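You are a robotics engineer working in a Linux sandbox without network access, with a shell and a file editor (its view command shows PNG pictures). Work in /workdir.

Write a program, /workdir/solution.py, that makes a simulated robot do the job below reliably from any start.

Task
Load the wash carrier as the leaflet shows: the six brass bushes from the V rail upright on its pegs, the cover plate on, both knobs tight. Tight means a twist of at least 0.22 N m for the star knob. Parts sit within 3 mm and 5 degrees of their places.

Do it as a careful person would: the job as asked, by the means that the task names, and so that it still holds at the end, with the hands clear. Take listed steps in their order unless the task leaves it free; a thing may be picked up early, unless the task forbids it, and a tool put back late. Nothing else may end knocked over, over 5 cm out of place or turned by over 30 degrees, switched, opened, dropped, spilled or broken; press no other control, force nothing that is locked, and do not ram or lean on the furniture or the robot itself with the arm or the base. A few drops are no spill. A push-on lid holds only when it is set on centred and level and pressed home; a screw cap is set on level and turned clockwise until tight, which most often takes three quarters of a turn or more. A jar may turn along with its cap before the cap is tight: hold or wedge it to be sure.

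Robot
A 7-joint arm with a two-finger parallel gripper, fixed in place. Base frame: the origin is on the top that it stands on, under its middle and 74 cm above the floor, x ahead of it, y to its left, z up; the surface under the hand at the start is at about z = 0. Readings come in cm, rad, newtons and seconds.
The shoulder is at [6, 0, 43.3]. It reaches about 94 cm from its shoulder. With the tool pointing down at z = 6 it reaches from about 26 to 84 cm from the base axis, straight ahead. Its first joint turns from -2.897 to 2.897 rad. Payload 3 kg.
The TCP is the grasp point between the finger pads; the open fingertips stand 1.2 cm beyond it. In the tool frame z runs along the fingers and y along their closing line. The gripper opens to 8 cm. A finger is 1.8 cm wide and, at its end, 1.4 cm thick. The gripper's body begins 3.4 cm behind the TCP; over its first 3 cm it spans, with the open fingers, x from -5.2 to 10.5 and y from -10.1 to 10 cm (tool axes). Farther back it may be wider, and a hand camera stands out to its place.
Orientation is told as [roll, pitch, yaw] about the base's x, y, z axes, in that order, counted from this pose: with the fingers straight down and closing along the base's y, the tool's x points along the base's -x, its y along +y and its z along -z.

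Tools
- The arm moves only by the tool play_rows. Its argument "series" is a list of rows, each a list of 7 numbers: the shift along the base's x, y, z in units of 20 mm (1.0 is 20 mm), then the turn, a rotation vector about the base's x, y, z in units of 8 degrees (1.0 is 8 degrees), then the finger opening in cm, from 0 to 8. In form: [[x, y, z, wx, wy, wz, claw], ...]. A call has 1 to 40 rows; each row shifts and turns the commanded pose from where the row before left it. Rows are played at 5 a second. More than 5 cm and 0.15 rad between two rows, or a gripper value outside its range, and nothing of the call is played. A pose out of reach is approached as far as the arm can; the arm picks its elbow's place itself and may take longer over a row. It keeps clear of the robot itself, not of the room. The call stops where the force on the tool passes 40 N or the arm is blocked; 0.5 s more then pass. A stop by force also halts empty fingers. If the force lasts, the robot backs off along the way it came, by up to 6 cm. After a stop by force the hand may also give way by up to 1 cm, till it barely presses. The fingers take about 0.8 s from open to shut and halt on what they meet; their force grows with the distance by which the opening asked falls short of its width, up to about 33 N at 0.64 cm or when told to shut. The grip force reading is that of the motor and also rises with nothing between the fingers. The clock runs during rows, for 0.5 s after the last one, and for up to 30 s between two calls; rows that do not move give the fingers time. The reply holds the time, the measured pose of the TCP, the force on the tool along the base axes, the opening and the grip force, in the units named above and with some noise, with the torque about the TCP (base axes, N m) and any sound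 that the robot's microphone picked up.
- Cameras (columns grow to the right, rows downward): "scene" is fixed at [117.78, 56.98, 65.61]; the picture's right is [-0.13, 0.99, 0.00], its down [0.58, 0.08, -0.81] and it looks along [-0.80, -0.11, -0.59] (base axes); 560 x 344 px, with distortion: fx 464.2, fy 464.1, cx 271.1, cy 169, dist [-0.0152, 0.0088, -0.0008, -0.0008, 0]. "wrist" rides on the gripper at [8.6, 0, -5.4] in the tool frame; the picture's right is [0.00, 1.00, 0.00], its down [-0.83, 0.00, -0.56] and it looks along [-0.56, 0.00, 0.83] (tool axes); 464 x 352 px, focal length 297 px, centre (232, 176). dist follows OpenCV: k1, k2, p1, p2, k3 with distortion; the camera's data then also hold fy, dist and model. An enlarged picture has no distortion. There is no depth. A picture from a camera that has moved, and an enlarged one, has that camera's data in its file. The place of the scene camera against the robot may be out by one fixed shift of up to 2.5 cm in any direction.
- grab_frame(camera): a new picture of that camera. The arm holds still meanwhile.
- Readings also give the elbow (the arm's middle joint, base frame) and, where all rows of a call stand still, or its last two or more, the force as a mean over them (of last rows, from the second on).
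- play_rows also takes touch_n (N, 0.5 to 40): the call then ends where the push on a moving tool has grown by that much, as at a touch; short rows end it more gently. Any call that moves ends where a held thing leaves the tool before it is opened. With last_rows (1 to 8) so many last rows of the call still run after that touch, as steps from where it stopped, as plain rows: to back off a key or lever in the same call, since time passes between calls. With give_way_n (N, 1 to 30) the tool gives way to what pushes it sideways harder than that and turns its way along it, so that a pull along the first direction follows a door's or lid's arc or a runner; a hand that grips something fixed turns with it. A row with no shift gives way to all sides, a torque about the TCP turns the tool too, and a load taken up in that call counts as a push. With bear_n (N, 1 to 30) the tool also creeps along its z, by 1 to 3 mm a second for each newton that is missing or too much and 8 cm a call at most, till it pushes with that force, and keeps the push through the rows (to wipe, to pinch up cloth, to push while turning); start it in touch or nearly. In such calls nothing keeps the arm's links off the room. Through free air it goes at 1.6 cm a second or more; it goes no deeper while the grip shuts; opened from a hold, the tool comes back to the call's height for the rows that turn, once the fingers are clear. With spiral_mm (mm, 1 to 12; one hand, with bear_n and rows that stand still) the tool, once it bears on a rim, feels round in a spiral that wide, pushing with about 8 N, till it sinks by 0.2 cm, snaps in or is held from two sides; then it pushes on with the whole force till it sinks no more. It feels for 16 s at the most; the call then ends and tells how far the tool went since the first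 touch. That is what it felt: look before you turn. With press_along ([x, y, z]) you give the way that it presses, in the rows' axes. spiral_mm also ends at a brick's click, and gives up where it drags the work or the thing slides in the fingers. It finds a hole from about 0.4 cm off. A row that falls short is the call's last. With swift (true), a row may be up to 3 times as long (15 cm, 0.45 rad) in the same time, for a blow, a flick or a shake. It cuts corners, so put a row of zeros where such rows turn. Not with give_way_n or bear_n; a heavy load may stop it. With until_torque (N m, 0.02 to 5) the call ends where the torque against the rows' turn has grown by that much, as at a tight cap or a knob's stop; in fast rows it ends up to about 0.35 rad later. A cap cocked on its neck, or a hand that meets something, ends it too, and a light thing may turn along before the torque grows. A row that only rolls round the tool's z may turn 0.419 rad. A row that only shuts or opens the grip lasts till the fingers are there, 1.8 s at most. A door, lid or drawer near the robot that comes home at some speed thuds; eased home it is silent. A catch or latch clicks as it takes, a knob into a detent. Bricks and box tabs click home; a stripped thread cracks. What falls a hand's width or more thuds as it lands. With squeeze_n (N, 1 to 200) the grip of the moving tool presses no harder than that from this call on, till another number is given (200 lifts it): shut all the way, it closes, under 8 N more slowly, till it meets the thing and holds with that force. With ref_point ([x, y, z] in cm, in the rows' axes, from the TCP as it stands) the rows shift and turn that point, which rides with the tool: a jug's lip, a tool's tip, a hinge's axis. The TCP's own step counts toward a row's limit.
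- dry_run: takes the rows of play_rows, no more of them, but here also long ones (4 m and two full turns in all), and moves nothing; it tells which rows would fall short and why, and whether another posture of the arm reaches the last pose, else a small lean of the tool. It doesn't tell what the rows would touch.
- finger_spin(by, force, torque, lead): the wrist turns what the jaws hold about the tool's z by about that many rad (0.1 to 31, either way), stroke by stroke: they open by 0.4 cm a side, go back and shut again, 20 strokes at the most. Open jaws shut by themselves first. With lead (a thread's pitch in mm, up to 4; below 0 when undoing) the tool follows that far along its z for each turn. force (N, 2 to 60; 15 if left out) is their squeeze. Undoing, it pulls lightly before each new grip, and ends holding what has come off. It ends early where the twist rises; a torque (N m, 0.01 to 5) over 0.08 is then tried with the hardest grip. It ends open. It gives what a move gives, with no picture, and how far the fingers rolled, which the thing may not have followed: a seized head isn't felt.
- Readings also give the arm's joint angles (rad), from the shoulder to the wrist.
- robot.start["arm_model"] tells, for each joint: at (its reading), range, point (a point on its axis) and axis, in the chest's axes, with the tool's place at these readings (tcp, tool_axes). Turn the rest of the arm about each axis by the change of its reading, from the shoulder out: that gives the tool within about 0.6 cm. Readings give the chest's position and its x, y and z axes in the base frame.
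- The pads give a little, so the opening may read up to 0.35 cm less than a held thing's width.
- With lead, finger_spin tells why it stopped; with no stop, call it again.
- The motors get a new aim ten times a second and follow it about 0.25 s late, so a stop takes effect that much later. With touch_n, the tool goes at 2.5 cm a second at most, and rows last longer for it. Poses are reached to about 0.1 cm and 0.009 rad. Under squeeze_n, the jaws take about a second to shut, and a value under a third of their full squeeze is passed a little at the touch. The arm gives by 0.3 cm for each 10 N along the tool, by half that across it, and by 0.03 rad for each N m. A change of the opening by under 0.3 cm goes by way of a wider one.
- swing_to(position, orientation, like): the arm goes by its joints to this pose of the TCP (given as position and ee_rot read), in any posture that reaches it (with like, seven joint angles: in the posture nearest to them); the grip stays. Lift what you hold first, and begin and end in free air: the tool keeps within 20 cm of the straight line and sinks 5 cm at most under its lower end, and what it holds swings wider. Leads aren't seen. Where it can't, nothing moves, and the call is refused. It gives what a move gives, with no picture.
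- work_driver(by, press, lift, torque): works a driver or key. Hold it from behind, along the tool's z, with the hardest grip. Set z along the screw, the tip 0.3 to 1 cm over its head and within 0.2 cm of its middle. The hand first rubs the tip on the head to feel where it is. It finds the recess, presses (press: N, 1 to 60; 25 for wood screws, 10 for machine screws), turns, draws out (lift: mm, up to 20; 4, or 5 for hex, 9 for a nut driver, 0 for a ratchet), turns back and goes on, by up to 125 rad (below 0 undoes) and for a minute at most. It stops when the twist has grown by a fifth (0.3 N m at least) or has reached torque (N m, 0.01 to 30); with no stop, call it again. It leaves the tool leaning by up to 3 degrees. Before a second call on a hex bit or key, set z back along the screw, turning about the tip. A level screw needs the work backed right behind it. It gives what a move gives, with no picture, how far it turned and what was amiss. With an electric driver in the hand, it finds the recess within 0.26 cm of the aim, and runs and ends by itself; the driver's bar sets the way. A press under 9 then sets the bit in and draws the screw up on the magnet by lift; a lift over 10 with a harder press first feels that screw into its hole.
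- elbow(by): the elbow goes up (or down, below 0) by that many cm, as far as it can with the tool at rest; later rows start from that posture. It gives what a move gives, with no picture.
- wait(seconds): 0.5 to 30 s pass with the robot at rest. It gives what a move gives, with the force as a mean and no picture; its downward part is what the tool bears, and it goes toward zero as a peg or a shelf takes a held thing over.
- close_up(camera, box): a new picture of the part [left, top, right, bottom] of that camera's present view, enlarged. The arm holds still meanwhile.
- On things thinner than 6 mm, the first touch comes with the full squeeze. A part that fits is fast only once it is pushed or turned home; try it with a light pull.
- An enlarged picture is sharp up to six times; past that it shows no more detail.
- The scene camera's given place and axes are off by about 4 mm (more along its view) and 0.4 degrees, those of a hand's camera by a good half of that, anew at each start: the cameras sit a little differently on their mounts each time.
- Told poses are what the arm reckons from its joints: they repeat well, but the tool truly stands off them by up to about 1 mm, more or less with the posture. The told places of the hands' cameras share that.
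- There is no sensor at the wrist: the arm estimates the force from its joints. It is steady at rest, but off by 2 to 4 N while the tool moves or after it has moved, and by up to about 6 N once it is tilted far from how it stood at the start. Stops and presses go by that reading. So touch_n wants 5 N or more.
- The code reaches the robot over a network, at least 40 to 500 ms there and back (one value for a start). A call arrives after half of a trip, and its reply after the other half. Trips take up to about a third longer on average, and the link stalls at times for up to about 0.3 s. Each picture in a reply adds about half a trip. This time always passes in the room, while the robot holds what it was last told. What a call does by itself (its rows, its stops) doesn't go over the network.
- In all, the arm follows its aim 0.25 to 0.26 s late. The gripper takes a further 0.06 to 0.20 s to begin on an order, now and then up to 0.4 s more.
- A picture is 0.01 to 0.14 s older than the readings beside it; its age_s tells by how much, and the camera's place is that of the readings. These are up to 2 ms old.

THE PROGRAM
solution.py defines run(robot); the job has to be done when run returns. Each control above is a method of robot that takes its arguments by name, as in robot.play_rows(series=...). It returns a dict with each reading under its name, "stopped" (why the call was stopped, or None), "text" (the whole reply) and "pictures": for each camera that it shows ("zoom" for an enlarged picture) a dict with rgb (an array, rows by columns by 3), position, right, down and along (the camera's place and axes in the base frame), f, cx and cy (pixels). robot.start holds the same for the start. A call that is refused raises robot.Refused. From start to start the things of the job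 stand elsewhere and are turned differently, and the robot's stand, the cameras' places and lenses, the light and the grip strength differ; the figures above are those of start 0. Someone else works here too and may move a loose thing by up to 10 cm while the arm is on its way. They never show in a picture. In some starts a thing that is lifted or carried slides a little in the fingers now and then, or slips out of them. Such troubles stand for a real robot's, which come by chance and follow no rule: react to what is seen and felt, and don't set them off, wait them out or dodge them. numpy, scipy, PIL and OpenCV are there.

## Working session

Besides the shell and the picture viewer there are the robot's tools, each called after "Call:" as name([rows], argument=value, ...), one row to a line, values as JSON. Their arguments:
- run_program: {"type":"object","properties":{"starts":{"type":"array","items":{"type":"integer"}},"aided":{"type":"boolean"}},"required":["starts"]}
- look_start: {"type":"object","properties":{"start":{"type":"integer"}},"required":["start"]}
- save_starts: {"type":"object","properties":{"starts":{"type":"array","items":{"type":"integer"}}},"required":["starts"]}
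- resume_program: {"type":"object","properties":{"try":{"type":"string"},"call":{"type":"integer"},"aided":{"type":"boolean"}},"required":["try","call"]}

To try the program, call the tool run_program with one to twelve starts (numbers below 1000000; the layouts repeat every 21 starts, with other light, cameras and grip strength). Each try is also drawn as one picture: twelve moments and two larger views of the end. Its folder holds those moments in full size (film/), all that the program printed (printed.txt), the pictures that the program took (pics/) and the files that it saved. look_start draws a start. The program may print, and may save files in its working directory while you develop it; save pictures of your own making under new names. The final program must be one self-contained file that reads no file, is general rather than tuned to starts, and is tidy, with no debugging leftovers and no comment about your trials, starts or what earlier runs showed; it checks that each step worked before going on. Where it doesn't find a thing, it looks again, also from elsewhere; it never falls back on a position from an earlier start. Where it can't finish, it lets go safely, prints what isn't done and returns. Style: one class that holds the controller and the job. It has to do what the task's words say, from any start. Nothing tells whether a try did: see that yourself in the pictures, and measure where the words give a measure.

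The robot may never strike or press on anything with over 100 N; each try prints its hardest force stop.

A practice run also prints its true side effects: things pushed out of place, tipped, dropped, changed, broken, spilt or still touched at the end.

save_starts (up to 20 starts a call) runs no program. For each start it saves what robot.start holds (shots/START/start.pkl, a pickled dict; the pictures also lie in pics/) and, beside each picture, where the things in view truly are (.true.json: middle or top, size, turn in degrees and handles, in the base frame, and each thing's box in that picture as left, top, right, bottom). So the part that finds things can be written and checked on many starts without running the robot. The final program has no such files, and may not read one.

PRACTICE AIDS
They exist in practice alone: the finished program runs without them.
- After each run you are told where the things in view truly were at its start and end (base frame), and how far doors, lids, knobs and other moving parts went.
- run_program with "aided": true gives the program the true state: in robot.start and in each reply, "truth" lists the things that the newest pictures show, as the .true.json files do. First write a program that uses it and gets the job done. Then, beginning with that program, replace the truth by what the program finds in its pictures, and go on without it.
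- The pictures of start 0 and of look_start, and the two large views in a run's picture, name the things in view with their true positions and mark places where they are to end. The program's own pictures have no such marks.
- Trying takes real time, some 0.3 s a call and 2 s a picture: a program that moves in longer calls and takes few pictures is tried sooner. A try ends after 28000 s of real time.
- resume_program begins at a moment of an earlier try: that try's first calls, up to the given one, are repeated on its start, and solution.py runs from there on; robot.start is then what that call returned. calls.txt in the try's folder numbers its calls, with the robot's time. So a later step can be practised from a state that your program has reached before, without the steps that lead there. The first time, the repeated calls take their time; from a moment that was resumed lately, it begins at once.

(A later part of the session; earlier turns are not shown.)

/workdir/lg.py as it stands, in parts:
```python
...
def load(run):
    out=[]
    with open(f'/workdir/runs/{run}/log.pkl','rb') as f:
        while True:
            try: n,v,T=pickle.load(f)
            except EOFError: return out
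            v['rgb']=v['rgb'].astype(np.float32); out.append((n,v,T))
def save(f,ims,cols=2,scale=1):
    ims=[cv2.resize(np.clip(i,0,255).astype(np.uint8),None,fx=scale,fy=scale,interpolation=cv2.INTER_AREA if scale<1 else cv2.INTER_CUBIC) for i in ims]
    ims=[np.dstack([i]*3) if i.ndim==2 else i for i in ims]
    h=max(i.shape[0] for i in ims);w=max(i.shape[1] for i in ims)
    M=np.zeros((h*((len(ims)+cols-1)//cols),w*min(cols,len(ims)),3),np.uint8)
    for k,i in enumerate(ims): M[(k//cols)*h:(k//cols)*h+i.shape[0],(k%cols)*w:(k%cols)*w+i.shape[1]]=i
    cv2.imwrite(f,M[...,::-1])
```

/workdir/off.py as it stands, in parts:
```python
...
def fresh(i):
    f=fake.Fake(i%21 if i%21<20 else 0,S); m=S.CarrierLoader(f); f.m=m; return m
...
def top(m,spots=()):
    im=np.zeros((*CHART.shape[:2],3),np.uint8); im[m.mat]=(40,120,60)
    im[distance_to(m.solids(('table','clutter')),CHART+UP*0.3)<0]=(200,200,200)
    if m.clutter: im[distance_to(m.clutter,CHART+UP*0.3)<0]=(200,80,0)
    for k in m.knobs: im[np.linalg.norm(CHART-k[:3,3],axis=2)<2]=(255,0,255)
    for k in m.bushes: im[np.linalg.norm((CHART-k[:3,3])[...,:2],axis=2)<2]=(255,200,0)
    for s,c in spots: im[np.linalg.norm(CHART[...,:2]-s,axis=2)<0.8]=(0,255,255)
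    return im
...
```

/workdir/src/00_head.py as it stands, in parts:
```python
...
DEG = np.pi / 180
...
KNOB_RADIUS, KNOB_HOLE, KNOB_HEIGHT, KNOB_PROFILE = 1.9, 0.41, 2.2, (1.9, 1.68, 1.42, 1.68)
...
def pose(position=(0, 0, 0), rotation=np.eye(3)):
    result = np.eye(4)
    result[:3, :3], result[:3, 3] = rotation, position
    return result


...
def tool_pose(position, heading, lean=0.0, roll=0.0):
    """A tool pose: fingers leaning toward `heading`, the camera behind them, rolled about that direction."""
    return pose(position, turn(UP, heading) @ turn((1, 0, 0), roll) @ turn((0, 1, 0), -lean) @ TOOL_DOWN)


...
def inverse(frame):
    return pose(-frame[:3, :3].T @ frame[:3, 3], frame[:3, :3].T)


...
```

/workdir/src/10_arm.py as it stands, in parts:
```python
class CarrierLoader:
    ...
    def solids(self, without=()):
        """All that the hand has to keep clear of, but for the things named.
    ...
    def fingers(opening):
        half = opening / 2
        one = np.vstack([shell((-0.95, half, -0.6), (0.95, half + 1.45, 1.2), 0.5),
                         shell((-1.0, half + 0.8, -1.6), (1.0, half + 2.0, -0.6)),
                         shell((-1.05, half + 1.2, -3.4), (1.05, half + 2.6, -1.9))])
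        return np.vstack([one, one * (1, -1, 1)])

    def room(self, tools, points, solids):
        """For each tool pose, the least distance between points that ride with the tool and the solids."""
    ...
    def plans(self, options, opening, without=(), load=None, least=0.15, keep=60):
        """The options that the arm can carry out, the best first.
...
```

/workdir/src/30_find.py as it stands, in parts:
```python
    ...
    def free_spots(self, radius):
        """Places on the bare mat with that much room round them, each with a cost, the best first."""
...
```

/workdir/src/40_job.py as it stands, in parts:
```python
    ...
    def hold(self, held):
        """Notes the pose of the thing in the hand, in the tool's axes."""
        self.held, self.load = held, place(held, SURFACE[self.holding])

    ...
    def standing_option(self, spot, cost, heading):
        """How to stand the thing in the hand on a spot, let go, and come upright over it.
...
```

View /workdir/tmp/s.png

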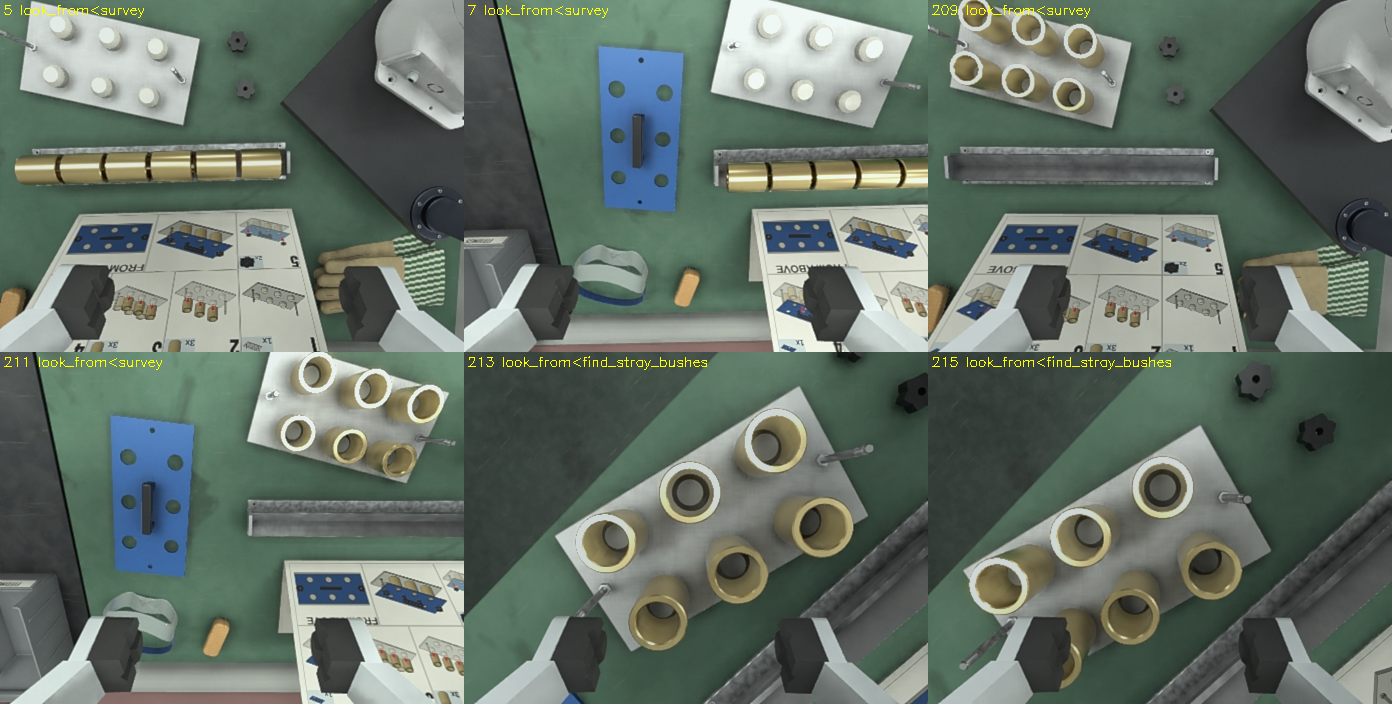

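```bash
cd /workdir && echo "--- 28"; n=$(grep -n "SETBACK" runs/025_start28/log.txt | head -1 | cut -d: -f1); tail -n +$((n-8)) runs/025_start28/log.txt | cut -c1-230 | grep -v "find_leaflet\|fit_cover" | head -90
```

```text
--- 28
190 358s play_ load_bush<method {'touch_n': 13.0} p [78.05, -11.88, 5.35] r [ 0.06 -0.11 90.41] f [-1.5, 1.0, -3.2] gap 7.49 0.1 
191 360s play_ grip<take  p [78.05, -11.89, 5.37] r [ 0.06 -0.11 90.41] f [-2.0, 1.3, 0.1] gap 5.3 21.8 
192 362s play_ load_bush<method  p [78.02, -11.86, 14.42] r [ 0.17 -0.11 90.41] f [-1.0, 0.2, -7.2] gap 5.3 22.4 
    plans set_on_peg 16 16 0.2s cost 1.2 room 2.1 [-0.77  0.24  0.51  2.61 -0.36  0.34 -2.29]
193 365s swing set_on_peg<load_bush  p [48.09, -7.93, 17.76] r [  0.11  -0.4  135.5 ] f [-0.2, 0.3, -5.5] gap 5.3 22.0 
    fit measure_held 0.83 [48.27 -8.04 15.82] 135.50 by [ 0.17 -0.09  0.28]
    held bush True moved [ 0.2  -0.05 -0.08] 0.6 at [48.27 -8.04 15.82] 135.5 tilt 0.4 true [48.2, -8.0, 15.7] -45.0 0
    fit fit_carrier 0.00 [48.1 -3.6  0. ] 0.53 by [0. 0. 0.]
    SETBACK the carrier is not where it was
== 195 let_go ()
196 368s play_ put_back<let_go {'touch_n': 20} p [48.12, -7.84, 19.98] r [  0.     0.   135.39] f [-0.5, 1.0, -7.6] gap 5.3 21.8 
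    plans stand 8 8 0.4s cost 2.1 room 2.1 [-0.24  0.95  0.1   1.38 -0.1   0.83 -2.08]
197 371s swing stand<put_back  p [77.82, -11.85, 14.24] r [  0.    -0.8  112.41] f [0.2, -0.3, -6.8] gap 5.3 21.7 
    fit measure_held 0.83 [ 77.92 -11.99  12.23] 112.40 by [ 0.19 -0.48  0.77]
    held bush True moved [-0.02  0.01  0.06] 0.3 at [ 77.92 -11.99  12.23] 112.4 tilt 0.3 true [77.9, -12.0, 12.2] -68.0 1
200 373s play_ lower<set_down  p [77.88, -11.81, 7.85] r [ -0.4   -1.09 112.41] f [-0.5, 1.5, -6.9] gap 5.3 21.8 
201 375s play_ lower<set_down {'touch_n': 13.0} p [77.96, -11.88, 5.42] r [  0.    -0.69 112.93] f [1.1, 1.7, -0.9] gap 5.3 22.3 
202 377s play_ grip<release  p [77.96, -11.89, 5.41] r [  0.11  -0.69 112.93] f [-1.9, 1.3, 0.0] gap 7.49 0.0 
203 378s play_ stand<put_back  p [77.97, -12.01, 5.15] r [ -0.17  -0.29 112.41] f [-1.0, -0.6, -2.4] gap 7.49 0.1 
204 379s play_ grip<release  p [77.97, -12.0, 5.14] r [ -0.17  -0.29 112.41] f [-1.2, -0.8, -1.4] gap 7.99 0.1 
205 384s play_ let_go<method {'touch_n': 20} p [78.01, -12.01, 15.14] r [ -0.17  -0.29 112.41] f [-1.3, 0.8, -2.4] gap 7.99 0.0 
== 205 survey ()
206 385s play_ survey<method  p [77.96, -12.06, 25.16] r [ -0.17  -0.29 112.41] f [0.8, 1.3, -1.3] gap 7.99 0.0 
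    plans look_from 12 11 0.1s cost 0.6 room 16.0 [ 0.57 -0.56  0.13  2.45 -0.3   1.57 -0.84]
207 389s swing look_from<survey  p [34.06, 15.5, 49.23] r [-0.11 27.39 89.78] f [-0.7, 0.2, -0.2] gap 7.99 0.0 
    plans look_from 12 10 0.1s cost 0.6 room 28.7 [ 0.44  0.73 -0.18  0.88 -0.34  1.69 -1.28]
209 392s swing look_from<survey  p [76.06, 15.11, 49.18] r [ 0.   27.39 89.21] f [1.0, 0.1, -0.1] gap 7.99 0.1 
    fit fit_carrier 0.69 [47.96 -3.09  0.  ] 0.38 by [-0.04  0.41  0.  ]
    plans look_from 24 24 0.1s cost 0.4 room 18.3 [ 0.22  0.44 -0.05  1.92 -0.27  1.2  -0.47]
211 398s swing look_from<find_stray_bushes  p [60.07, 4.59, 25.21] r [-0.11 27.5  45.03] f [0.1, -0.3, 0.2] gap 7.99 0.1 
    best recognise_bush 0.91
    fit recognise_bush 0.75 [56.62  0.99  4.75] 0.00 by [ 0.12 -0.01  0.  ]
    plans look_from 24 21 0.1s cost 0.3 room 17.8 [-0.01  0.74 -0.01  1.47 -0.57  1.01 -1.25]
213 400s swing look_from<find_stray_bushes  p [77.54, -7.95, 25.22] r [-0.11 27.22 90.01] f [-0.3, -1.0, -1.2] gap 7.99 0.0 
    best recognise_bush 1.00
    fit recognise_bush 0.99 [ 78.05 -12.05   3.35] 0.00 by [0.05 0.2  0.  ]
== 214 load_bush (2,)
215 402s play_ grip<open_to  p [77.53, -7.91, 25.24] r [-0.17 27.22 89.9 ] f [-0.5, -1.7, -1.7] gap 7.49 0.0 
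    plans reach_standing_bush 16 16 0.2s cost 0.2 room 2.4 [-0.26  0.97  0.13  1.36 -0.15  0.82 -1.27]
216 403s swing reach_standing_bush<load_bush  p [78.03, -11.99, 13.46] r [-0.23  0.11 67.38] f [0.2, 0.2, -1.6] gap 7.49 0.0 
    best find_rim 1.00
    fit find_rim 0.92 [ 78.05 -12.04   3.35] 0.00 by [0.2  0.01 0.  ]
219 405s play_ lower<reach_standing_bush  p [78.02, -12.1, 8.8] r [ 0.23 -0.11 67.55] f [-0.4, 0.5, 0.1] gap 7.49 0.0 
220 408s play_ lower<reach_standing_bush {'touch_n': 13.0} p [78.02, -12.05, 5.39] r [ 0.23 -0.11 67.55] f [-1.2, -0.9, -0.5] gap 7.49 0.1 
    best find_rim 1.00
    fit find_rim 0.86 [ 78.13 -11.91   3.35] 0.00 by [-0.02 -0.07  0.  ]
222 410s play_ grip<take  p [78.01, -12.05, 5.41] r [ 0.11 -0.11 67.44] f [-0.3, -1.0, -1.4] gap 5.3 22.0 
223 412s play_ load_bush<method  p [78.1, -11.87, 14.36] r [ 0.23 -0.11 67.55] f [0.2, 0.5, -8.0] gap 5.3 22.1 
    plans set_on_peg 16 12 0.2s cost 1.6 room 0.5 [-0.35  0.37  0.34  2.37 -0.28  0.44 -1.35]
224 414s swing set_on_peg<load_bush  p [65.28, -9.81, 27.34] r [ 0.17 -0.29 67.32] f [-0.1, -1.5, -5.8] gap 5.28 22.2 
225 416s swing set_on_peg<load_bush  p [56.52, 1.13, 17.79] r [-0.11 -0.17 90.58] f [-1.1, 1.4, -7.9] gap 5.28 21.8 
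    fit measure_held 0.77 [56.57  1.08 15.84] 90.58 by [ 0.05 -0.22  0.32]
    held bush True moved [ 0.23 -0.05 -0.11] 0.4 at [56.57  1.08 15.84] 90.6 tilt 0.3 true [56.5, 1.1, 15.7] -45.0 0
    fit fit_carrier 0.96 [47.96 -3.4   0.  ] 0.29 by [ 0.   -0.31  0.  ]
228 418s play_ lower<set_down  p [56.86, 0.96, 11.49] r [-0.52 -0.52 90.07] f [3.0, 0.5, 14.6] gap 5.3 22.2 
    SETBACK the way down was not free
== 228 let_go ()
229 422s play_ put_back<let_go {'touch_n': 20} p [56.46, 0.96, 18.46] r [-0.23 -0.52 90.01] f [-1.4, 0.9, -7.5] gap 5.28 22.3 
    plans stand 8 8 0.5s cost 2.0 room 2.1 [-0.28  0.95  0.15  1.38 -0.16  0.82 -1.66]
230 425s swing stand<put_back  p [65.14, -9.8, 27.26] r [-0.11 -0.52 90.01] f [-0.4, 0.7, -7.2] gap 5.28 21.7 
231 426s swing stand<put_back  p [77.93, -11.93, 14.3] r [-0.29 -0.63 89.9 ] f [1.3, -0.2, -6.6] gap 5.28 22.0 
    fit measure_held 0.21 [ 77.98 -11.94  11.76] 90.00 by [-0.01 -0.07 -0.01]
    held bush False moved [0. 0. 0.] 0.0 at [ 77.99 -11.97  12.35] 89.9 tilt 0.2 true [77.9, -11.9, 14.2] -45.0 0
234 429s play_ lower<set_down  p [77.87, -12.0, 7.75] r [-0.29  0.   89.9 ] f [-1.5, 0.2, -7.5] gap 5.28 21.7 
235 431s play_ lower<set_down {'touch_n': 13.0} p [77.99, -11.91, 5.12] r [-0.11 -0.69 90.36] f [0.6, 0.2, -7.3] gap 5.28 21.6 
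236 432s play_ grip<release  p [78.0, -11.92, 5.15] r [-0.11 -0.69 90.36] f [0.0, -1.0, 0.3] gap 7.49 0.1 
237 433s play_ stand<put_back  p [77.97, -12.03, 5.37] r [-0.17  0.   89.9 ] f [-0.3, 0.4, 0.3] gap 7.49 0.1 
238 434s play_ grip<release  p [77.98, -12.01, 5.38] r [-0.29  0.   89.9 ] f [-0.1, 0.1, -0.7] gap 7.99 0.0 
239 439s play_ let_go<method {'touch_n': 20} p [78.0, -12.08, 15.42] r [-0.29  0.   89.9 ] f [0.7, 0.4, -1.3] gap 7.99 0.1 
== 239 survey ()
240 441s play_ survey<method  p [77.98, -12.02, 25.37] r [-0.17  0.   89.9 ] f [0.1, -0.3, -2.3] gap 7.99 0.1 
    plans look_from 12 11 0.1s cost 0.5 room 16.0 [ 0.57 -0.56  0.13  2.45 -0.3   1.57 -0.84]
241 444s swing look_from<survey  p [34.09, 15.47, 49.2] r [-0.11 27.33 89.5 ] f [-1.7, -2.2, -1.2] gap 7.99 0.0 
    plans look_from 12 10 0.1s cost 0.6 room 28.7 [ 0.44  0.73 -0.18  0.88 -0.34  1.69 -1.28]
243 448s swing look_from<survey  p [76.08, 15.07, 49.17] r [ 0.17 27.27 89.61] f [0.4, 1.1, -0.9] gap 7.99 0.1 
    fit fit_carrier 0.69 [47.96 -3.1   0.  ] 0.38 by [-0.04  0.4   0.  ]
    plans look_from 24 24 0.2s cost 0.4 room 18.3 [ 0.22  0.44 -0.05  1.92 -0.27  1.2  -0.47]
245 453s swing look_from<find_stray_bushes  p [60.1, 4.6, 25.15] r [ 0.17 27.22 45.09] f [-0.3, -0.7, 1.0] gap 7.99 0.2 
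    best recognise_bush 0.99
    fit recognise_bush 0.55 [56.69  0.99  4.75] 0.00 by [-0.06 -0.01  0.  ]
    plans look_from 24 21 0.1s cost 0.3 room 18.1 [ 0.01  0.76 -0.05  1.44 -0.54  1.   -1.29]
247 456s swing look_from<find_stray_bushes  p [78.0, -8.93, 25.22] r [ 0.29 27.22 90.07] f [-1.7, -0.6, 0.4] gap 7.99 0.1 
    best recognise_bush 1.00
    fit recognise_bush 0.97 [ 78.02 -13.15   3.35] 0.00 by [0.02 0.1  0.  ]
== 248 load_bush (2,)
249 457s play_ grip<open_to  p [78.01, -8.9, 25.22] r [-0.11 27.39 89.9 ] f [-0.3, 0.8, 0.7] gap 7.49 0.0 
    plans reach_standing_bush 16 16 0.2s cost 0.2 room 2.2 [-0.21  0.97  0.04  1.35 -0.04  0.82 -1.34]
250 459s swing reach_standing_bush<load_bush  p [78.03, -13.2, 13.36] r [ 0.23 -0.17 67.49] f [1.7, -0.4, -0.9] gap 7.49 0.1 
    best find_rim 1.00
    fit find_rim 0.94 [ 78.   -13.16   3.35] 0.00 by [ 0.19 -0.01  0.  ]
```

```bash
cd /workdir && ctx(){ f=runs/025_start$1/log.txt; n=$(grep -n "== .* let_go" $f | sed -n $2p | cut -d: -f1); echo "--- $1 #$2"; sed -n "$((n-$3)),$((n+$4))p" $f | cut -c1-230; }; ctx 26 1 22 2; ctx 26 2 24 2; ctx 24 2 12 1;  ctx 24 3 12 1
```

```text
--- 26 #1
241 462s play_ lower<start_knob  p [23.98, -30.45, 13.15] r [  0.    -0.17 -88.41] f [-0.2, -1.4, 0.2] gap 3.42 39.8 
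242 464s play_ lower<start_knob {'touch_n': 13.0} p [24.02, -30.41, 11.51] r [  0.    -0.11 -88.69] f [-1.3, -0.3, 0.7] gap 3.42 40.6 stopped in row 5: the force on the tool changed by as much as was asked; the commanded pose now 
243 470s play_ press_home<start_knob {'bear_n': 8, 'spiral_mm': 4, 'press_along': [0, 0, -1]} p [24.02, -30.41, 11.51] r [  0.11  -0.52 -89.32] f [-0.9, -1.5, -0.2] gap 3.42 39.7 stopped in row 2: it sank and bears again, or is he
244 471s play_ grip<release  p [24.03, -30.41, 11.51] r [  0.17  -0.52 -89.32] f [-0.6, -1.3, -0.4] gap 5.62 0.0 
245 472s play_ start_knob<method  p [23.99, -30.42, 15.47] r [  0.11  -0.52 -89.32] f [-1.1, -1.1, 0.4] gap 5.62 0.1 
== 245 put_knob_on (1,)
    plans look_from 32 10 0.1s cost 0.8 room 8.9 [-0.05 -0.01 -0.02  2.9  -0.05  0.72 -0.03]
246 474s swing look_from<locate_knob  p [37.5, -16.81, 21.66] r [  1.09  14.5  -44.12] f [0.3, -0.1, 1.2] gap 5.62 0.1 
247 475s swing look_from<locate_knob  p [29.53, -2.02, 17.37] r [ 0.11 27.22  0.4 ] f [-0.7, 0.0, -0.2] gap 5.62 0.0 
    best recognise_knob 0.85
    fit recognise_knob 0.99 [24.61 -2.09  0.  ] 13.25 by [-0.01  0.03  0.  ]
    plans knob_plans 264 19 0.6s cost 6.7 room 0.4 [ 0.33  0.29  0.16  2.82 -0.8   0.79  0.01]
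250 478s swing pick_knob<put_knob_on  p [26.89, 5.55, 12.04] r [-0.23 42.11 73.22] f [0.4, 0.4, -0.5] gap 5.62 0.0 
252 483s play_ pick_knob<put_knob_on {'touch_n': 20} p [25.2, -0.13, 5.35] r [ 0.4  42.11 73.28] f [-1.1, 0.2, -0.4] gap 5.62 0.0 
    best recognise_knob 0.82
    fit recognise_knob 0.92 [24.65 -2.01  0.  ] 13.18 by [0.04 0.08 0.  ]
254 486s play_ close_on_knob<pick_knob {'touch_n': 13.0} p [24.79, -1.71, 1.98] r [-0.17 42.   72.99] f [-0.2, -1.1, -0.6] gap 5.62 0.1 
255 488s play_ grip<take  p [24.8, -1.72, 1.98] r [-0.23 42.   73.28] f [-0.6, -1.2, -1.1] gap 3.42 40.2 
256 491s play_ close_on_knob<pick_knob  p [26.94, 5.62, 11.99] r [-0.17 41.88 72.88] f [-0.6, 1.2, -1.9] gap 3.42 40.1 
    plans stand 0 0 0.0s
    plans stand 384 2 4.5s cost 5.7 room 0.5 [-1.37  0.34 -0.26  2.82  1.53  0.82 -0.01]
257 498s swing stand<put_knob_on  p [28.12, -9.71, 17.61] r [ -0.97  44.86 -50.82] f [0.4, -1.5, 0.7] gap 0.0 28.0 the held thing left the tool; the commanded pose is now the measured one
== 257 let_go ()
258 499s play_ grip<release  p [28.12, -9.69, 17.6] r [ -0.97  44.86 -50.71] f [0.3, -1.6, 0.6] gap 1.51 0.1 
259 504s play_ let_go<method {'touch_n': 20} p [28.07, -9.66, 27.58] r [ -1.09  44.86 -50.82] f [-1.4, 0.1, 1.2] gap 1.51 0.0 
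--- 26 #2
    best recognise_knob 0.82
    fit recognise_knob 0.93 [27.38 -1.28  0.  ] 1.48 by [0.04 0.09 0.  ]
273 532s play_ close_on_knob<pick_knob {'touch_n': 13.0} p [27.37, -0.95, 1.95] r [-0.06 41.6  91.39] f [-1.5, -0.4, -1.0] gap 5.62 0.0 
274 533s play_ grip<take  p [27.36, -0.96, 1.96] r [-0.06 41.6  91.39] f [-1.3, -0.4, -1.0] gap 3.42 40.1 
275 536s play_ close_on_knob<pick_knob  p [27.11, 6.66, 12.06] r [ 0.   42.06 91.5 ] f [-0.5, -0.5, -1.7] gap 3.42 39.4 
    plans stand 0 0 0.0s
    plans stand 384 2 4.6s cost 5.8 room 0.4 [-1.37  0.33 -0.26  2.82  1.53  0.81 -0.01]
276 544s swing stand<put_knob_on  p [27.28, -9.45, 17.87] r [ -0.86  45.61 -44.86] f [1.7, 0.4, 0.5] gap 3.42 39.8 
277 547s swing stand<put_knob_on  p [11.14, -26.01, 10.99] r [ -0.17  41.94 179.68] f [-0.4, -1.4, 0.7] gap 3.42 40.3 
    fit measure_held 0.72 [ 11.46 -25.99   9.23] 149.67 by [0.29 0.01 0.75]
    held knob True moved [ 0.12 -0.01 -0.16] 0.1 at [ 11.46 -25.99   9.23] 179.8 tilt 0.3 true [11.5, -26.0, 10.1] 30.0 0
281 550s play_ lower<set_down  p [11.22, -26.02, 4.21] r [ -0.23  41.42 179.91] f [0.5, 0.3, -0.3] gap 3.42 40.2 
282 552s play_ lower<set_down {'touch_n': 13.0} p [11.27, -26.03, 1.98] r [   0.4    41.37 -179.56] f [-0.3, -1.7, 2.0] gap 3.42 40.1 stopped in row 7: the force on the tool changed by as much as was asked; the commanded pose now 
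283 553s play_ grip<release  p [11.27, -26.02, 1.97] r [   0.4    41.37 -179.56] f [-0.2, -1.9, 1.3] gap 5.62 0.1 
284 556s play_ stand<put_knob_on  p [11.42, -25.98, 2.07] r [ -0.29   0.29 179.91] f [-1.8, 0.1, 0.1] gap 5.62 0.1 
    best recognise_knob 1.00
    fit recognise_knob 0.75 [ 11.37 -26.05   0.  ] 150.05 by [-0.01  0.08  0.  ]
286 557s play_ close_on_knob<put_knob_on {'touch_n': 13.0} p [11.45, -26.12, 2.08] r [  0.17  -0.11 179.91] f [-1.6, -0.3, 0.0] gap 5.62 0.1 
287 559s play_ grip<take  p [11.43, -26.12, 2.17] r [  0.17  -0.17 179.91] f [-1.1, -0.6, 0.1] gap 3.42 40.0 
288 561s play_ close_on_knob<put_knob_on  p [11.36, -25.92, 11.02] r [ -0.11   0.4  180.02] f [-1.8, 0.0, 0.4] gap 3.42 39.5 
== 288 start_knob (1,)
    plans start_knob 16 16 0.2s cost 0.6 room 1.9 [-0.78  0.62 -0.14  1.93  0.14  0.6   0.15]
289 swing_to REFUSED it found no way there; nothing moved
291 564s play_ start_knob<method  p [16.93, -38.54, 17.22] r [  15.58    3.61 -165.87] f [-0.7, -0.5, -0.7] gap 0.0 30.9 stopped in row 8: the held thing left the tool; the commanded pose is now the measured one
== 291 let_go ()
292 566s play_ grip<release  p [16.92, -38.53, 17.07] r [  15.3     3.61 -165.99] f [-0.8, 0.1, -0.5] gap 1.51 0.1 
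293 570s play_ let_go<method {'touch_n': 20} p [16.9, -38.5, 27.07] r [  15.18    3.5  -165.99] f [-2.0, -0.9, -0.7] gap 1.51 0.0 
--- 24 #2
262 524s play_ grip<open_to  p [80.45, 4.63, 17.38] r [ 0.23 27.22 90.18] f [-0.2, -2.3, 2.3] gap 5.62 0.1 
    plans knob_plans 264 43 1.4s cost 0.3 room 2.7 [-0.    0.99 -0.01  1.28  0.01  0.88 -0.01]
263 528s swing pick_knob<put_knob_on  p [80.57, -0.48, 15.06] r [-0.11  0.   -0.4 ] f [-1.7, 1.3, 1.0] gap 5.62 0.1 
265 533s play_ pick_knob<put_knob_on {'touch_n': 20} p [80.55, -0.52, 6.13] r [-0.11  0.   -0.23] f [-0.7, 0.3, 0.7] gap 5.62 0.0 
    best recognise_knob 0.96
    fit recognise_knob 0.99 [80.65 -0.44  0.  ] -0.13 by [-0.02 -0.06  0.  ]
267 536s play_ close_on_knob<pick_knob {'touch_n': 13.0} p [80.63, -0.42, 2.09] r [-0.11  0.   -0.23] f [-0.5, 0.5, 2.0] gap 5.62 0.1 
268 537s play_ grip<take  p [80.62, -0.44, 2.08] r [-0.11  0.   -0.23] f [-0.4, 0.9, 2.6] gap 3.44 30.7 
269 540s play_ close_on_knob<pick_knob  p [80.51, -0.46, 14.98] r [ 0.17  0.17 -0.23] f [-1.4, 0.0, -1.0] gap 3.44 30.4 
== 269 start_knob (0,)
    plans start_knob 16 16 0.2s cost 3.5 room 1.9 [ 0.45  0.06 -0.76  3.01  0.4   0.1   0.04]
270 543s swing start_knob<method  p [68.5, -0.44, 27.62] r [ 0.23 -0.4  -0.29] f [-1.7, -0.8, 1.5] gap 0.0 23.2 the held thing left the tool; the commanded pose is now the measured one
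== 270 let_go ()
271 544s play_ grip<release  p [68.48, -0.47, 27.56] r [ 0.17 -0.29 -0.29] f [-2.3, -1.3, 1.4] gap 1.5 0.1 
--- 24 #3
    plans look_from 32 26 0.1s cost 0.6 room 11.6 [-0.04  0.74  0.11  1.75 -0.96  0.52 -1.51]
299 597s swing look_from<locate_knob  p [75.89, 3.07, 17.35] r [  0.11  26.99 134.87] f [-0.1, -2.2, 0.8] gap 5.59 0.0 
    best recognise_knob 0.84
    fit recognise_knob 1.00 [79.6  -0.48  0.  ] 12.53 by [0.1  0.02 0.  ]
    plans knob_plans 264 50 1.1s cost 0.3 room 3.2 [-0.14  0.96  0.19  1.34 -0.2   0.86 -2.22]
302 600s swing pick_knob<put_knob_on  p [79.61, -0.43, 15.1] r [ -0.11  -0.17 132.53] f [-2.2, -0.4, 1.3] gap 5.59 0.0 
304 605s play_ pick_knob<put_knob_on {'touch_n': 20} p [79.61, -0.54, 6.13] r [ -0.11  -0.11 132.53] f [-1.2, -0.3, 1.2] gap 5.59 0.0 
    best recognise_knob 0.94
    fit recognise_knob 0.97 [79.53 -0.36  0.  ] 12.53 by [-0.05  0.    0.  ]
306 608s play_ close_on_knob<pick_knob {'touch_n': 13.0} p [79.55, -0.35, 2.09] r [  0.4    0.11 132.53] f [1.4, 0.5, 1.7] gap 5.59 0.1 
307 609s play_ grip<take  p [79.54, -0.35, 2.08] r [  0.29   0.52 132.53] f [-0.2, -0.9, 0.1] gap 3.44 31.0 
308 612s play_ close_on_knob<pick_knob  p [79.67, -0.48, 10.6] r [ -0.17   0.   132.53] f [-0.1, -0.7, 1.8] gap 0.0 24.5 stopped in row 11: the held thing left the tool; the commanded pose is now the measured one
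== 308 let_go ()
309 613s play_ grip<release  p [79.64, -0.49, 10.48] r [ -0.11   0.   132.53] f [-2.6, -0.4, 0.3] gap 1.5 0.0 
```

```bash
cd /workdir && for s in 21 23 24 26 28 33 37 39; do echo "--- $s $(grep -m1 'grip<take' runs/025_start$s/log.txt | awk '{print $NF}')"; grep "   held" runs/025_start$s/log.txt | awk '{ $1=$1; print }' | sed 's/ at .*//; s/held //; s/True moved//' | tr '\n' ';' | cut -c1-1100; echo; done
```

```text
--- 21 32.9
bush  [-0.08 -0. 0.01] 0.3;bush  [ 0.26 0.01 -0.12] 0.7;bush  [-0.07 -0.05 0.01] 0.1;bush  [ 0.3 0.02 -0.06] 2.1;bush  [-0.12 -0.02 0.09] 0.3;bush  [ 0.25 0.03 -0.16] 0.5;bush  [-0.06 -0.02 0.13] 0.9;bush  [ 0.25 -0. -0.14] 1.0;bush  [-0.11 -0.04 -0.11] 0.5;bush  [ 0.21 0.04 -0.17] 0.6;bush  [-0.08 -0.02 0.06] 0.3;bush  [ 0.21 0.02 -0.16] 0.6;

--- 23 39.1
knob  [-0.06 -0. -0.05] 0.5;bush  [ 0.01 -0.1 -0. ] 0.7;bush  [ 0.17 -0.03 -0.12] 0.5;bush  [0.03 0. 0.06] 0.3;bush  [ 0.15 -0.05 -0.11] 0.4;bush  [-0.04 0.07 0.11] 0.3;bush  [ 0.13 0.03 -0.17] 0.5;bush  [0.03 0.02 0.04] 0.0;bush  [ 0.18 -0.02 -0.02] 0.7;bush  [-0.02 -0.02 0.08] 0.5;bush  [ 0.18 -0. -0.06] 0.6;bush  [ 0.03 -0. -0.01] 0.3;bush  [ 0.24 -0.01 0.01] 0.5;cover  [-0.08 0.01 0.11] 0.4;cover  [-0.03 0.02 -0.02] 0.2;cover  [ 0. -0.03 0.04] 0.1;knob  [ 0.88 -0.05 -0.2 ] 6.1;knob  [ 0.11 0.03 -0.1 ] 0.4;knob  [ 0.03 -0.01 -0.08] 0.6;

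--- 24 30.9
knob  [ 0.21 0.08 -0.09] 1.0;bush  [ 0.05 -0.02 0.08] 3.9;bush  [ 0.16 0.02 -0.12] 0.2;bush  [-0.03 -0.04 0.19] 4.0;bush  [ 0.15 0.05 -0.13] 0.4;bush  [-0.06 -0.04 -0.07] 0.3;bush  [ 0.22 -0.03 -0.1 ] 0.5;bush  [-0.01 -0.02 -0.04] 0.2;bush  [ 0.12 0.05 -0.13] 0.6;bush  [-0.01 -0. -0.03] 0.2;bush  [ 0.17 0.07 -0.13] 0.4;bush  [ 0. -0.02 -0.17] 0.3;bush  [ 0.14 0. -0.05] 0.3;cover  [-0. -0.09 0.07] 0.1;cover  [-0.01 -0.01 -0.07] 2.6;knob  [ 0.52 -0.01 -0.14] 8.3;knob  [ 0.23 -0.03 0.61] 1.3;knob  [-0.06 -0.01 -0.04] 0.1;

--- 26 39.8
bush  [-0.11 -0.06 -0.01] 0.2;bush  [ 0.23 -0.01 -0.09] 0.5;bush  [ 0.01 -0.03 0.07] 4.4;bush  [ 0.28 -0.05 -0.16] 0.8;bush  [-0.05 -0.02 -0.05] 0.2;bush  [ 0.29 -0.06 -0.12] 0.6;bush  [-0.03 -0.06 -0.04] 0.2;bush  [ 0.21 -0.02 -0.08] 0.9;bush  [-0.33 -0.03 0.31] 1.0;bush  [ 0.28 0.01 -0.13] 0.6;bush  [-0.09 -0.05 -0.05] 0.1;bush  [ 0.29 -0.04 -0.15] 0.5;cover  [0.09 0. 0.02] 0.2;cover  [ 0.01 -0.02 -0.03] 0.3;knob  [ 0.13 -0.06 -0.14] 0.8;knob  [ 0.23 -0.04 -0.23] 0.1;knob  [ 0.12 -0.01 -0.16] 0.1;

--- 28 22.4
knob  [ 0.15 -0.06 -0.2 ] 0.5;knob  [ 0.17 0. -0.19] 0.6;bush  [-0.08 -0.11 0.09] 0.4;bush  [ 0.17 0.02 -0.07] 0.7;bush  [-0.04 -0.06 0.03] 0.6;bush  [ 0.22 -0.06 -0.09] 0.6;bush  [-0.06 -0.02 0.04] 0.4;bush  [ 0.26 -0.01 -0.12] 0.3;bush  [-0.07 -0.02 -0.01] 0.5;bush  [ 0.15 -0.03 -0.09] 0.5;bush  [-0. -0.03 0. ] 0.6;bush  [ 0.2 -0.05 -0.08] 0.6;bush  [-0.02 0.01 0.06] 0.3;bush  [ 0.23 -0.05 -0.11] 0.4;bush False moved [0. 0. 0.] 0.0;bush  [ 0.22 -0.06 -0.11] 0.4;bush  [-0.15 0.01 -0.4 ] 0.4;bush  [ 0.21 -0. -0.08] 0.5;bush  [-0.08 -0.04 0.01] 0.8;bush  [ 0.2 -0.01 -0.04] 0.6;bush  [-0.07 -0.06 -0.22] 0.8;bush  [ 0.18 -0.03 -0.09] 0.7;bush  [-0.09 -0.04 -0.73] 1.4;

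--- 33 37.4
bush  [-0.15 -0.01 -0.06] 0.4;bush  [ 0.22 -0.02 -0.06] 0.6;bush  [-0.36 -0.03 0.32] 2.7;bush  [ 0.24 -0.03 -0.08] 0.7;bush  [-0.05 0. 0.01] 0.4;bush  [ 0.17 0.02 -0.14] 0.6;bush  [-0.02 -0.05 -0.09] 0.6;bush  [ 0.12 -0.05 -0.05] 0.7;bush  [-0.01 -0.01 -0.09] 0.5;bush  [ 0.16 -0.01 -0.11] 0.6;bush  [-0.28 -0.02 0.35] 3.8;bush  [ 0.22 0.02 -0.13] 0.6;cover  [-0.03 -0. -0.01] 0.8;cover  [ 0.08 0.05 -0.04] 2.2;knob  [ 0.2 0.03 -0.18] 0.5;knob False moved [0. 0. 0.] 0.0;knob  [ 0.23 0. -0.07] 0.5;

--- 37 29.7
knob  [ 0.21 0.03 -0.2 ] 0.1;bush  [-0.03 0.01 -0.01] 0.2;bush  [ 0.18 0.02 -0.04] 1.0;bush  [-0.03 -0. -0.02] 0.3;bush  [ 0.3 -0. -0.12] 0.5;bush  [-0.08 0.03 0.01] 0.3;bush  [ 0.27 -0.01 -0.12] 0.5;bush  [-0.04 -0.01 0.04] 0.3;bush  [ 0.18 -0.01 0. ] 1.2;bush  [-0.01 -0.03 -0.06] 0.2;bush  [ 0.24 0.05 -0.16] 0.8;bush  [-0. -0. 0.02] 0.3;bush  [ 0.33 0.03 -0.09] 0.6;cover  [-0.02 -0.01 -0.02] 0.3;cover  [ 0.06 0.04 -0.02] 0.4;knob  [ 0.24 0.01 -0.2 ] 0.3;knob  [ 0.1 0.02 -0.24] 0.1;

--- 39 43.0
knob  [ 0.06 0.03 -0.09] 0.3;bush  [-0.1 0.02 0.11] 0.9;bush  [ 0.15 0.04 -0.07] 0.5;bush  [-0.03 -0. 0.02] 0.6;bush  [ 0.13 0.01 -0.1 ] 0.6;bush  [-0.02 -0.02 -0.01] 0.8;bush  [ 0.22 0.02 -0.06] 0.6;bush  [-0.03 0.02 0.05] 3.9;bush  [ 0.05 0.03 -0.07] 0.4;bush  [-0.08 0.02 0.02] 0.7;bush  [ 0.07 -0.01 -0.08] 0.6;bush  [-0.05 -0.02 -0.04] 0.6;bush  [ 0.11 0.02 -0.03] 0.7;cover  [-0.03 0.03 0.12] 1.3;cover  [ 0.06 0.02 -0.09] 1.5;knob  [ 0.12 -0.01 -0.18] 0.4;knob  [ 0.12 -0.01 -0.02] 0.5;knob  [ 0.04 0.01 -0.02] 0.1;knob  [ 0.02 0. -0.04] 0.4;knob  [-0.05 0.05 -0.07] 0.5;
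```

```bash
cd /workdir && ctx(){ f=runs/025_start$1/log.txt; n=$(grep -n "== .* let_go" $f | sed -n $2p | cut -d: -f1); echo "--- $1 #$2"; sed -n "$((n-$3)),$((n+$4))p" $f | cut -c1-210; }; ctx 23 1 8 12; ctx 33 1 10 0; ctx 39 1 8 0; ctx 24 1 4 8
```

```text
--- 23 #1
    best recognise_knob 0.79
    fit recognise_knob 0.92 [ 16.02 -13.16   0.  ] -8.14 by [ 0.11 -0.02  0.  ]
251 528s play_ close_on_knob<pick_knob {'touch_n': 13.0} p [16.15, -13.48, 2.05] r [ -0.17  42.   -68.18] f [0.9, 0.9, 1.1] gap 5.59 0.1 
252 530s play_ grip<take  p [16.14, -13.47, 2.02] r [  0.29  42.11 -67.78] f [0.5, 0.5, 1.3] gap 3.4 39.0 
253 534s play_ close_on_knob<pick_knob  p [19.0, -20.63, 12.08] r [  0.4   41.88 -67.9 ] f [1.5, 0.5, -0.3] gap 3.4 39.0 
    plans stand 0 0 0.0s
    plans stand 384 0 6.2s
    SETBACK there is no place to stand the knob
== 253 let_go ()
254 544s play_ put_back<let_go {'touch_n': 20} p [19.03, -20.59, 19.95] r [ -0.23  41.71 -68.24] f [0.0, 0.1, 0.8] gap 3.4 39.4 
    plans stand 0 0 0.0s
    plans stand 384 0 5.2s
    SETBACK there is no place to stand the knob
255 558s play_ put_down_here<let_go {'touch_n': 13.0} p [19.07, -20.66, 2.02] r [ -0.06  41.88 -68.12] f [-0.7, 2.6, 9.5] gap 3.4 39.2 
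256 560s play_ grip<release  p [19.08, -20.69, 2.01] r [  0.    41.88 -68.12] f [0.3, 1.3, 0.5] gap 5.61 0.0 
257 561s play_ grip<release  p [19.08, -20.69, 2.02] r [  0.    41.88 -68.12] f [0.5, 1.5, 0.6] gap 7.11 0.1 
258 566s play_ let_go<method {'touch_n': 20} p [19.05, -20.65, 11.78] r [  0.    41.88 -68.12] f [1.3, 1.4, 0.3] gap 7.11 0.1 
== 258 survey ()
259 568s play_ survey<method  p [19.0, -20.59, 21.8] r [  0.    41.77 -68.01] f [0.9, 0.9, 0.9] gap 7.11 0.0 
    plans look_from 12 9 0.1s cost 0.5 room 10.9 [ 0.42 -0.78  0.05  2.62 -0.39  1.53 -1.07]
260 571s swing look_from<survey  p [33.91, 5.12, 49.19] r [ 0.11 27.1  90.7 ] f [-1.6, 0.4, 0.9] gap 7.11 0.1 
--- 33 #1
    fit recognise_knob 0.97 [25.61 -9.14  0.  ] -32.01 by [-0.   0.1  0. ]
226 388s play_ grip<open_to  p [30.5, -8.97, 17.35] r [-0.11 27.27  0.06] f [0.3, 1.1, -1.0] gap 5.59 0.2 
    plans knob_plans 264 38 1.6s cost 4.1 room 2.8 [ 0.41  0.08 -0.78  2.99  0.28  0.37 -0.11]
227 392s swing pick_knob<put_knob_on  p [28.23, -10.79, 14.67] r [  0.17  15.13 -32.03] f [-0.5, 2.4, 0.6] gap 5.59 0.0 
229 396s play_ pick_knob<put_knob_on {'touch_n': 20} p [26.28, -9.54, 6.07] r [ -0.23  14.9  -31.91] f [-2.7, 0.4, -0.5] gap 5.59 0.0 
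    best recognise_knob 0.93
    fit recognise_knob 0.94 [25.69 -9.2   0.  ] -31.92 by [-0.02  0.01  0.  ]
231 399s play_ close_on_knob<pick_knob {'touch_n': 13.0} p [25.86, -9.31, 2.09] r [ -0.23  14.9  -32.03] f [0.2, 0.2, -0.6] gap 5.59 0.0 
232 400s play_ grip<take  p [25.85, -9.31, 2.08] r [ -0.23  14.9  -32.03] f [0.7, 0.3, 0.1] gap 0.0 29.3 
    SETBACK the fingers did not shut properly on the knob
== 232 let_go ()
--- 39 #1
260 507s play_ start_knob<method  p [47.47, -10.99, 22.93] r [ 21.08   0.63 -99.98] f [0.9, -0.5, -0.2] gap 3.33 44.1 
261 511s swing start_knob<method  p [58.12, -17.63, 45.41] r [  53.8    -7.79 -105.48] f [-0.7, -2.2, -1.4] gap 3.33 43.0 
262 swing_to REFUSED it found no way there; nothing moved
264 516s play_ start_knob<method  p [32.7, -12.48, 16.44] r [   0.29    0.4  -108.4 ] f [0.4, -0.4, 1.1] gap 3.33 43.6 
    fit measure_held 0.94 [ 32.75 -12.33  14.35] -124.68 by [-0.    0.02  0.02]
    held knob True moved [ 0.12 -0.01 -0.02] 0.5 at [ 32.75 -12.33  14.35] -108.4 tilt 0.6 true [32.7, -12.3, 15.4] -123.0 0
    best find_stud 0.60
    SETBACK the stud is not where it was
== 267 let_go ()
--- 24 #1
    held knob True moved [ 0.52 -0.01 -0.14] 8.3 at [74.91 -4.7   9.43] -90.0 tilt 8.2 true [74.9, -4.9, 10.1] 90.0 1
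    plans stand 0 0 0.0s
    plans stand 384 0 2.1s
    SETBACK there is no place to stand the knob
== 248 let_go ()
249 494s play_ put_back<let_go {'touch_n': 20} p [74.96, -5.33, 18.93] r [  0.    41.83 -90.13] f [-0.3, -1.1, 1.6] gap 3.42 30.7 
    plans stand 0 0 0.0s
    plans stand 384 0 1.5s
    SETBACK there is no place to stand the knob
250 503s play_ put_down_here<let_go {'touch_n': 13.0} p [75.03, -5.29, 1.99] r [  0.06  41.83 -90.01] f [-1.5, 1.7, 5.1] gap 3.42 31.2 
251 504s play_ grip<release  p [75.03, -5.29, 1.78] r [  0.06  41.83 -90.01] f [-1.3, 0.3, 1.7] gap 5.62 0.0 
252 506s play_ grip<release  p [75.03, -5.29, 1.78] r [  0.06  41.83 -90.01] f [-1.8, 0.6, 1.0] gap 7.12 0.1 
253 510s play_ let_go<method {'touch_n': 20} p [75.01, -5.33, 11.82] r [  0.06  41.83 -90.13] f [2.3, 0.3, 1.4] gap 7.12 0.1 
```

```bash
cd /workdir && cat > tmp/st.py <<'E'
import sys; sys.path.insert(0,'/workdir')
from off import *
import pickle
def state(run,n):
    m=fresh(int(run.split('start')[1])); m.__dict__.update(pickle.load(open(f'runs/{run}/state_{n}.pkl','rb'))); return m
if __name__=='__main__':
  ims=[]
  for run,n in (('025_start23',253),('025_start26',245),('025_start24',248)):
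    m=state(run,n)
    if m.held is None: m.holding='knob'; m.hold(inverse(tool_pose((0,0,1.6),0,-42*DEG)@pose((0,0,-0.5)))); m.knobs.pop(0)
    m.joints=np.array([0,0.3,0,2.5,0,0.6,0])
    spots=m.free_spots(KNOB_RADIUS); print(run,[(s.round().tolist(),round(float(c),1)) for s,c in spots])
    O=[m.standing_option(s,c,h) for s,c in spots for h in np.arange(16)*np.pi/8]
    S=m.solids()
    tip=m.room([o['poses'][1] for o in O],m.fingers(5.6),S); body=m.room([o['poses'][1] for o in O],m.hand_body,S)
    print(' tip',np.percentile(tip,[10,50,90]),'body',np.percentile(body,[10,50,90]), m.held[:3,3])
    P=m.plans(O,5.6); print(len(P))
    ims.append(cv2.resize(top(m,spots)[60:320,40:400],None,fx=1.3,fy=1.3,interpolation=0))
  lg.save('tmp/s.png',ims,3,1)
E
python tmp/st.py
```

```text
025_start23 [([70.0, -10.0], 0.5), ([70.0, -6.0], 0.5), ([24.0, -16.0], 0.9), ([25.0, -12.0], 1.0), ([68.0, -13.0], 1.0), ([68.0, -4.0], 1.2), ([68.0, -8.0], 1.3), ([72.0, -4.0], 1.4), ([72.0, -12.0], 1.4), ([24.0, -20.0], 1.5), ([66.0, -16.0], 1.5), ([22.0, -18.0], 1.5), ([27.0, -10.0], 1.6), ([58.0, -2.0], 1.6), ([62.0, -2.0], 1.7), ([28.0, -18.0], 1.7), ([66.0, -20.0], 1.7), ([50.0, 16.0], 1.8), ([54.0, 16.0], 1.8), ([47.0, 16.0], 1.8), ([58.0, 16.0], 1.8), ([72.0, -8.0], 1.8), ([44.0, 16.0], 1.8), ([61.0, 16.0], 1.8)]
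 tip [-0.25  0.49  0.49] body [-2.07 -0.93  0.91] [-1.11  0.    1.72]
0
025_start26 [([14.0, -28.0], 0.7), ([16.0, -26.0], 0.8), ([19.0, -23.0], 0.9), ([12.0, -26.0], 0.9), ([22.0, -19.0], 0.9), ([10.0, -24.0], 1.1), ([14.0, -24.0], 1.2), ([22.0, -16.0], 1.4), ([26.0, -18.0], 1.4), ([40.0, -30.0], 1.4), ([42.0, -32.0], 1.4), ([38.0, -27.0], 1.4), ([45.0, -34.0], 1.5), ([6.0, -22.0], 1.5), ([35.0, -24.0], 1.5), ([48.0, -36.0], 1.5), ([22.0, -22.0], 1.5), ([50.0, -39.0], 1.5), ([54.0, -44.0], 1.5), ([52.0, -42.0], 1.6), ([32.0, -22.0], 1.6), ([16.0, -30.0], 1.6), ([18.0, -28.0], 1.7), ([30.0, -20.0], 1.7)]
 tip [-0.78  0.44  0.44] body [-2.4  -1.36  0.1 ] [-1.07  0.    1.69]
2
025_start24 [([68.0, -6.0], 0.7), ([68.0, -12.0], 0.9), ([72.0, -4.0], 1.2), ([66.0, -8.0], 1.3), ([66.0, -4.0], 1.3), ([75.0, -5.0], 1.5), ([68.0, -16.0], 1.5), ([26.0, -17.0], 1.6), ([26.0, -13.0], 1.6), ([70.0, -9.0], 1.6), ([76.0, 4.0], 1.8), ([27.0, -8.0], 1.9), ([26.0, -20.0], 1.9), ([75.0, -2.0], 1.9), ([76.0, 15.0], 2.1), ([68.0, -19.0], 2.1), ([28.0, -3.0], 2.1), ([42.0, 14.0], 2.3), ([39.0, 14.0], 2.3), ([79.0, 8.0], 2.4), ([36.0, 14.0], 2.4), ([46.0, 14.0], 2.4), ([78.0, 12.0], 2.4), ([21.0, 16.0], 2.4)]
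 tip [-0.11  0.09  0.09] body [-1.95 -0.76  1.25] [-0.58 -0.01  1.56]
0
```

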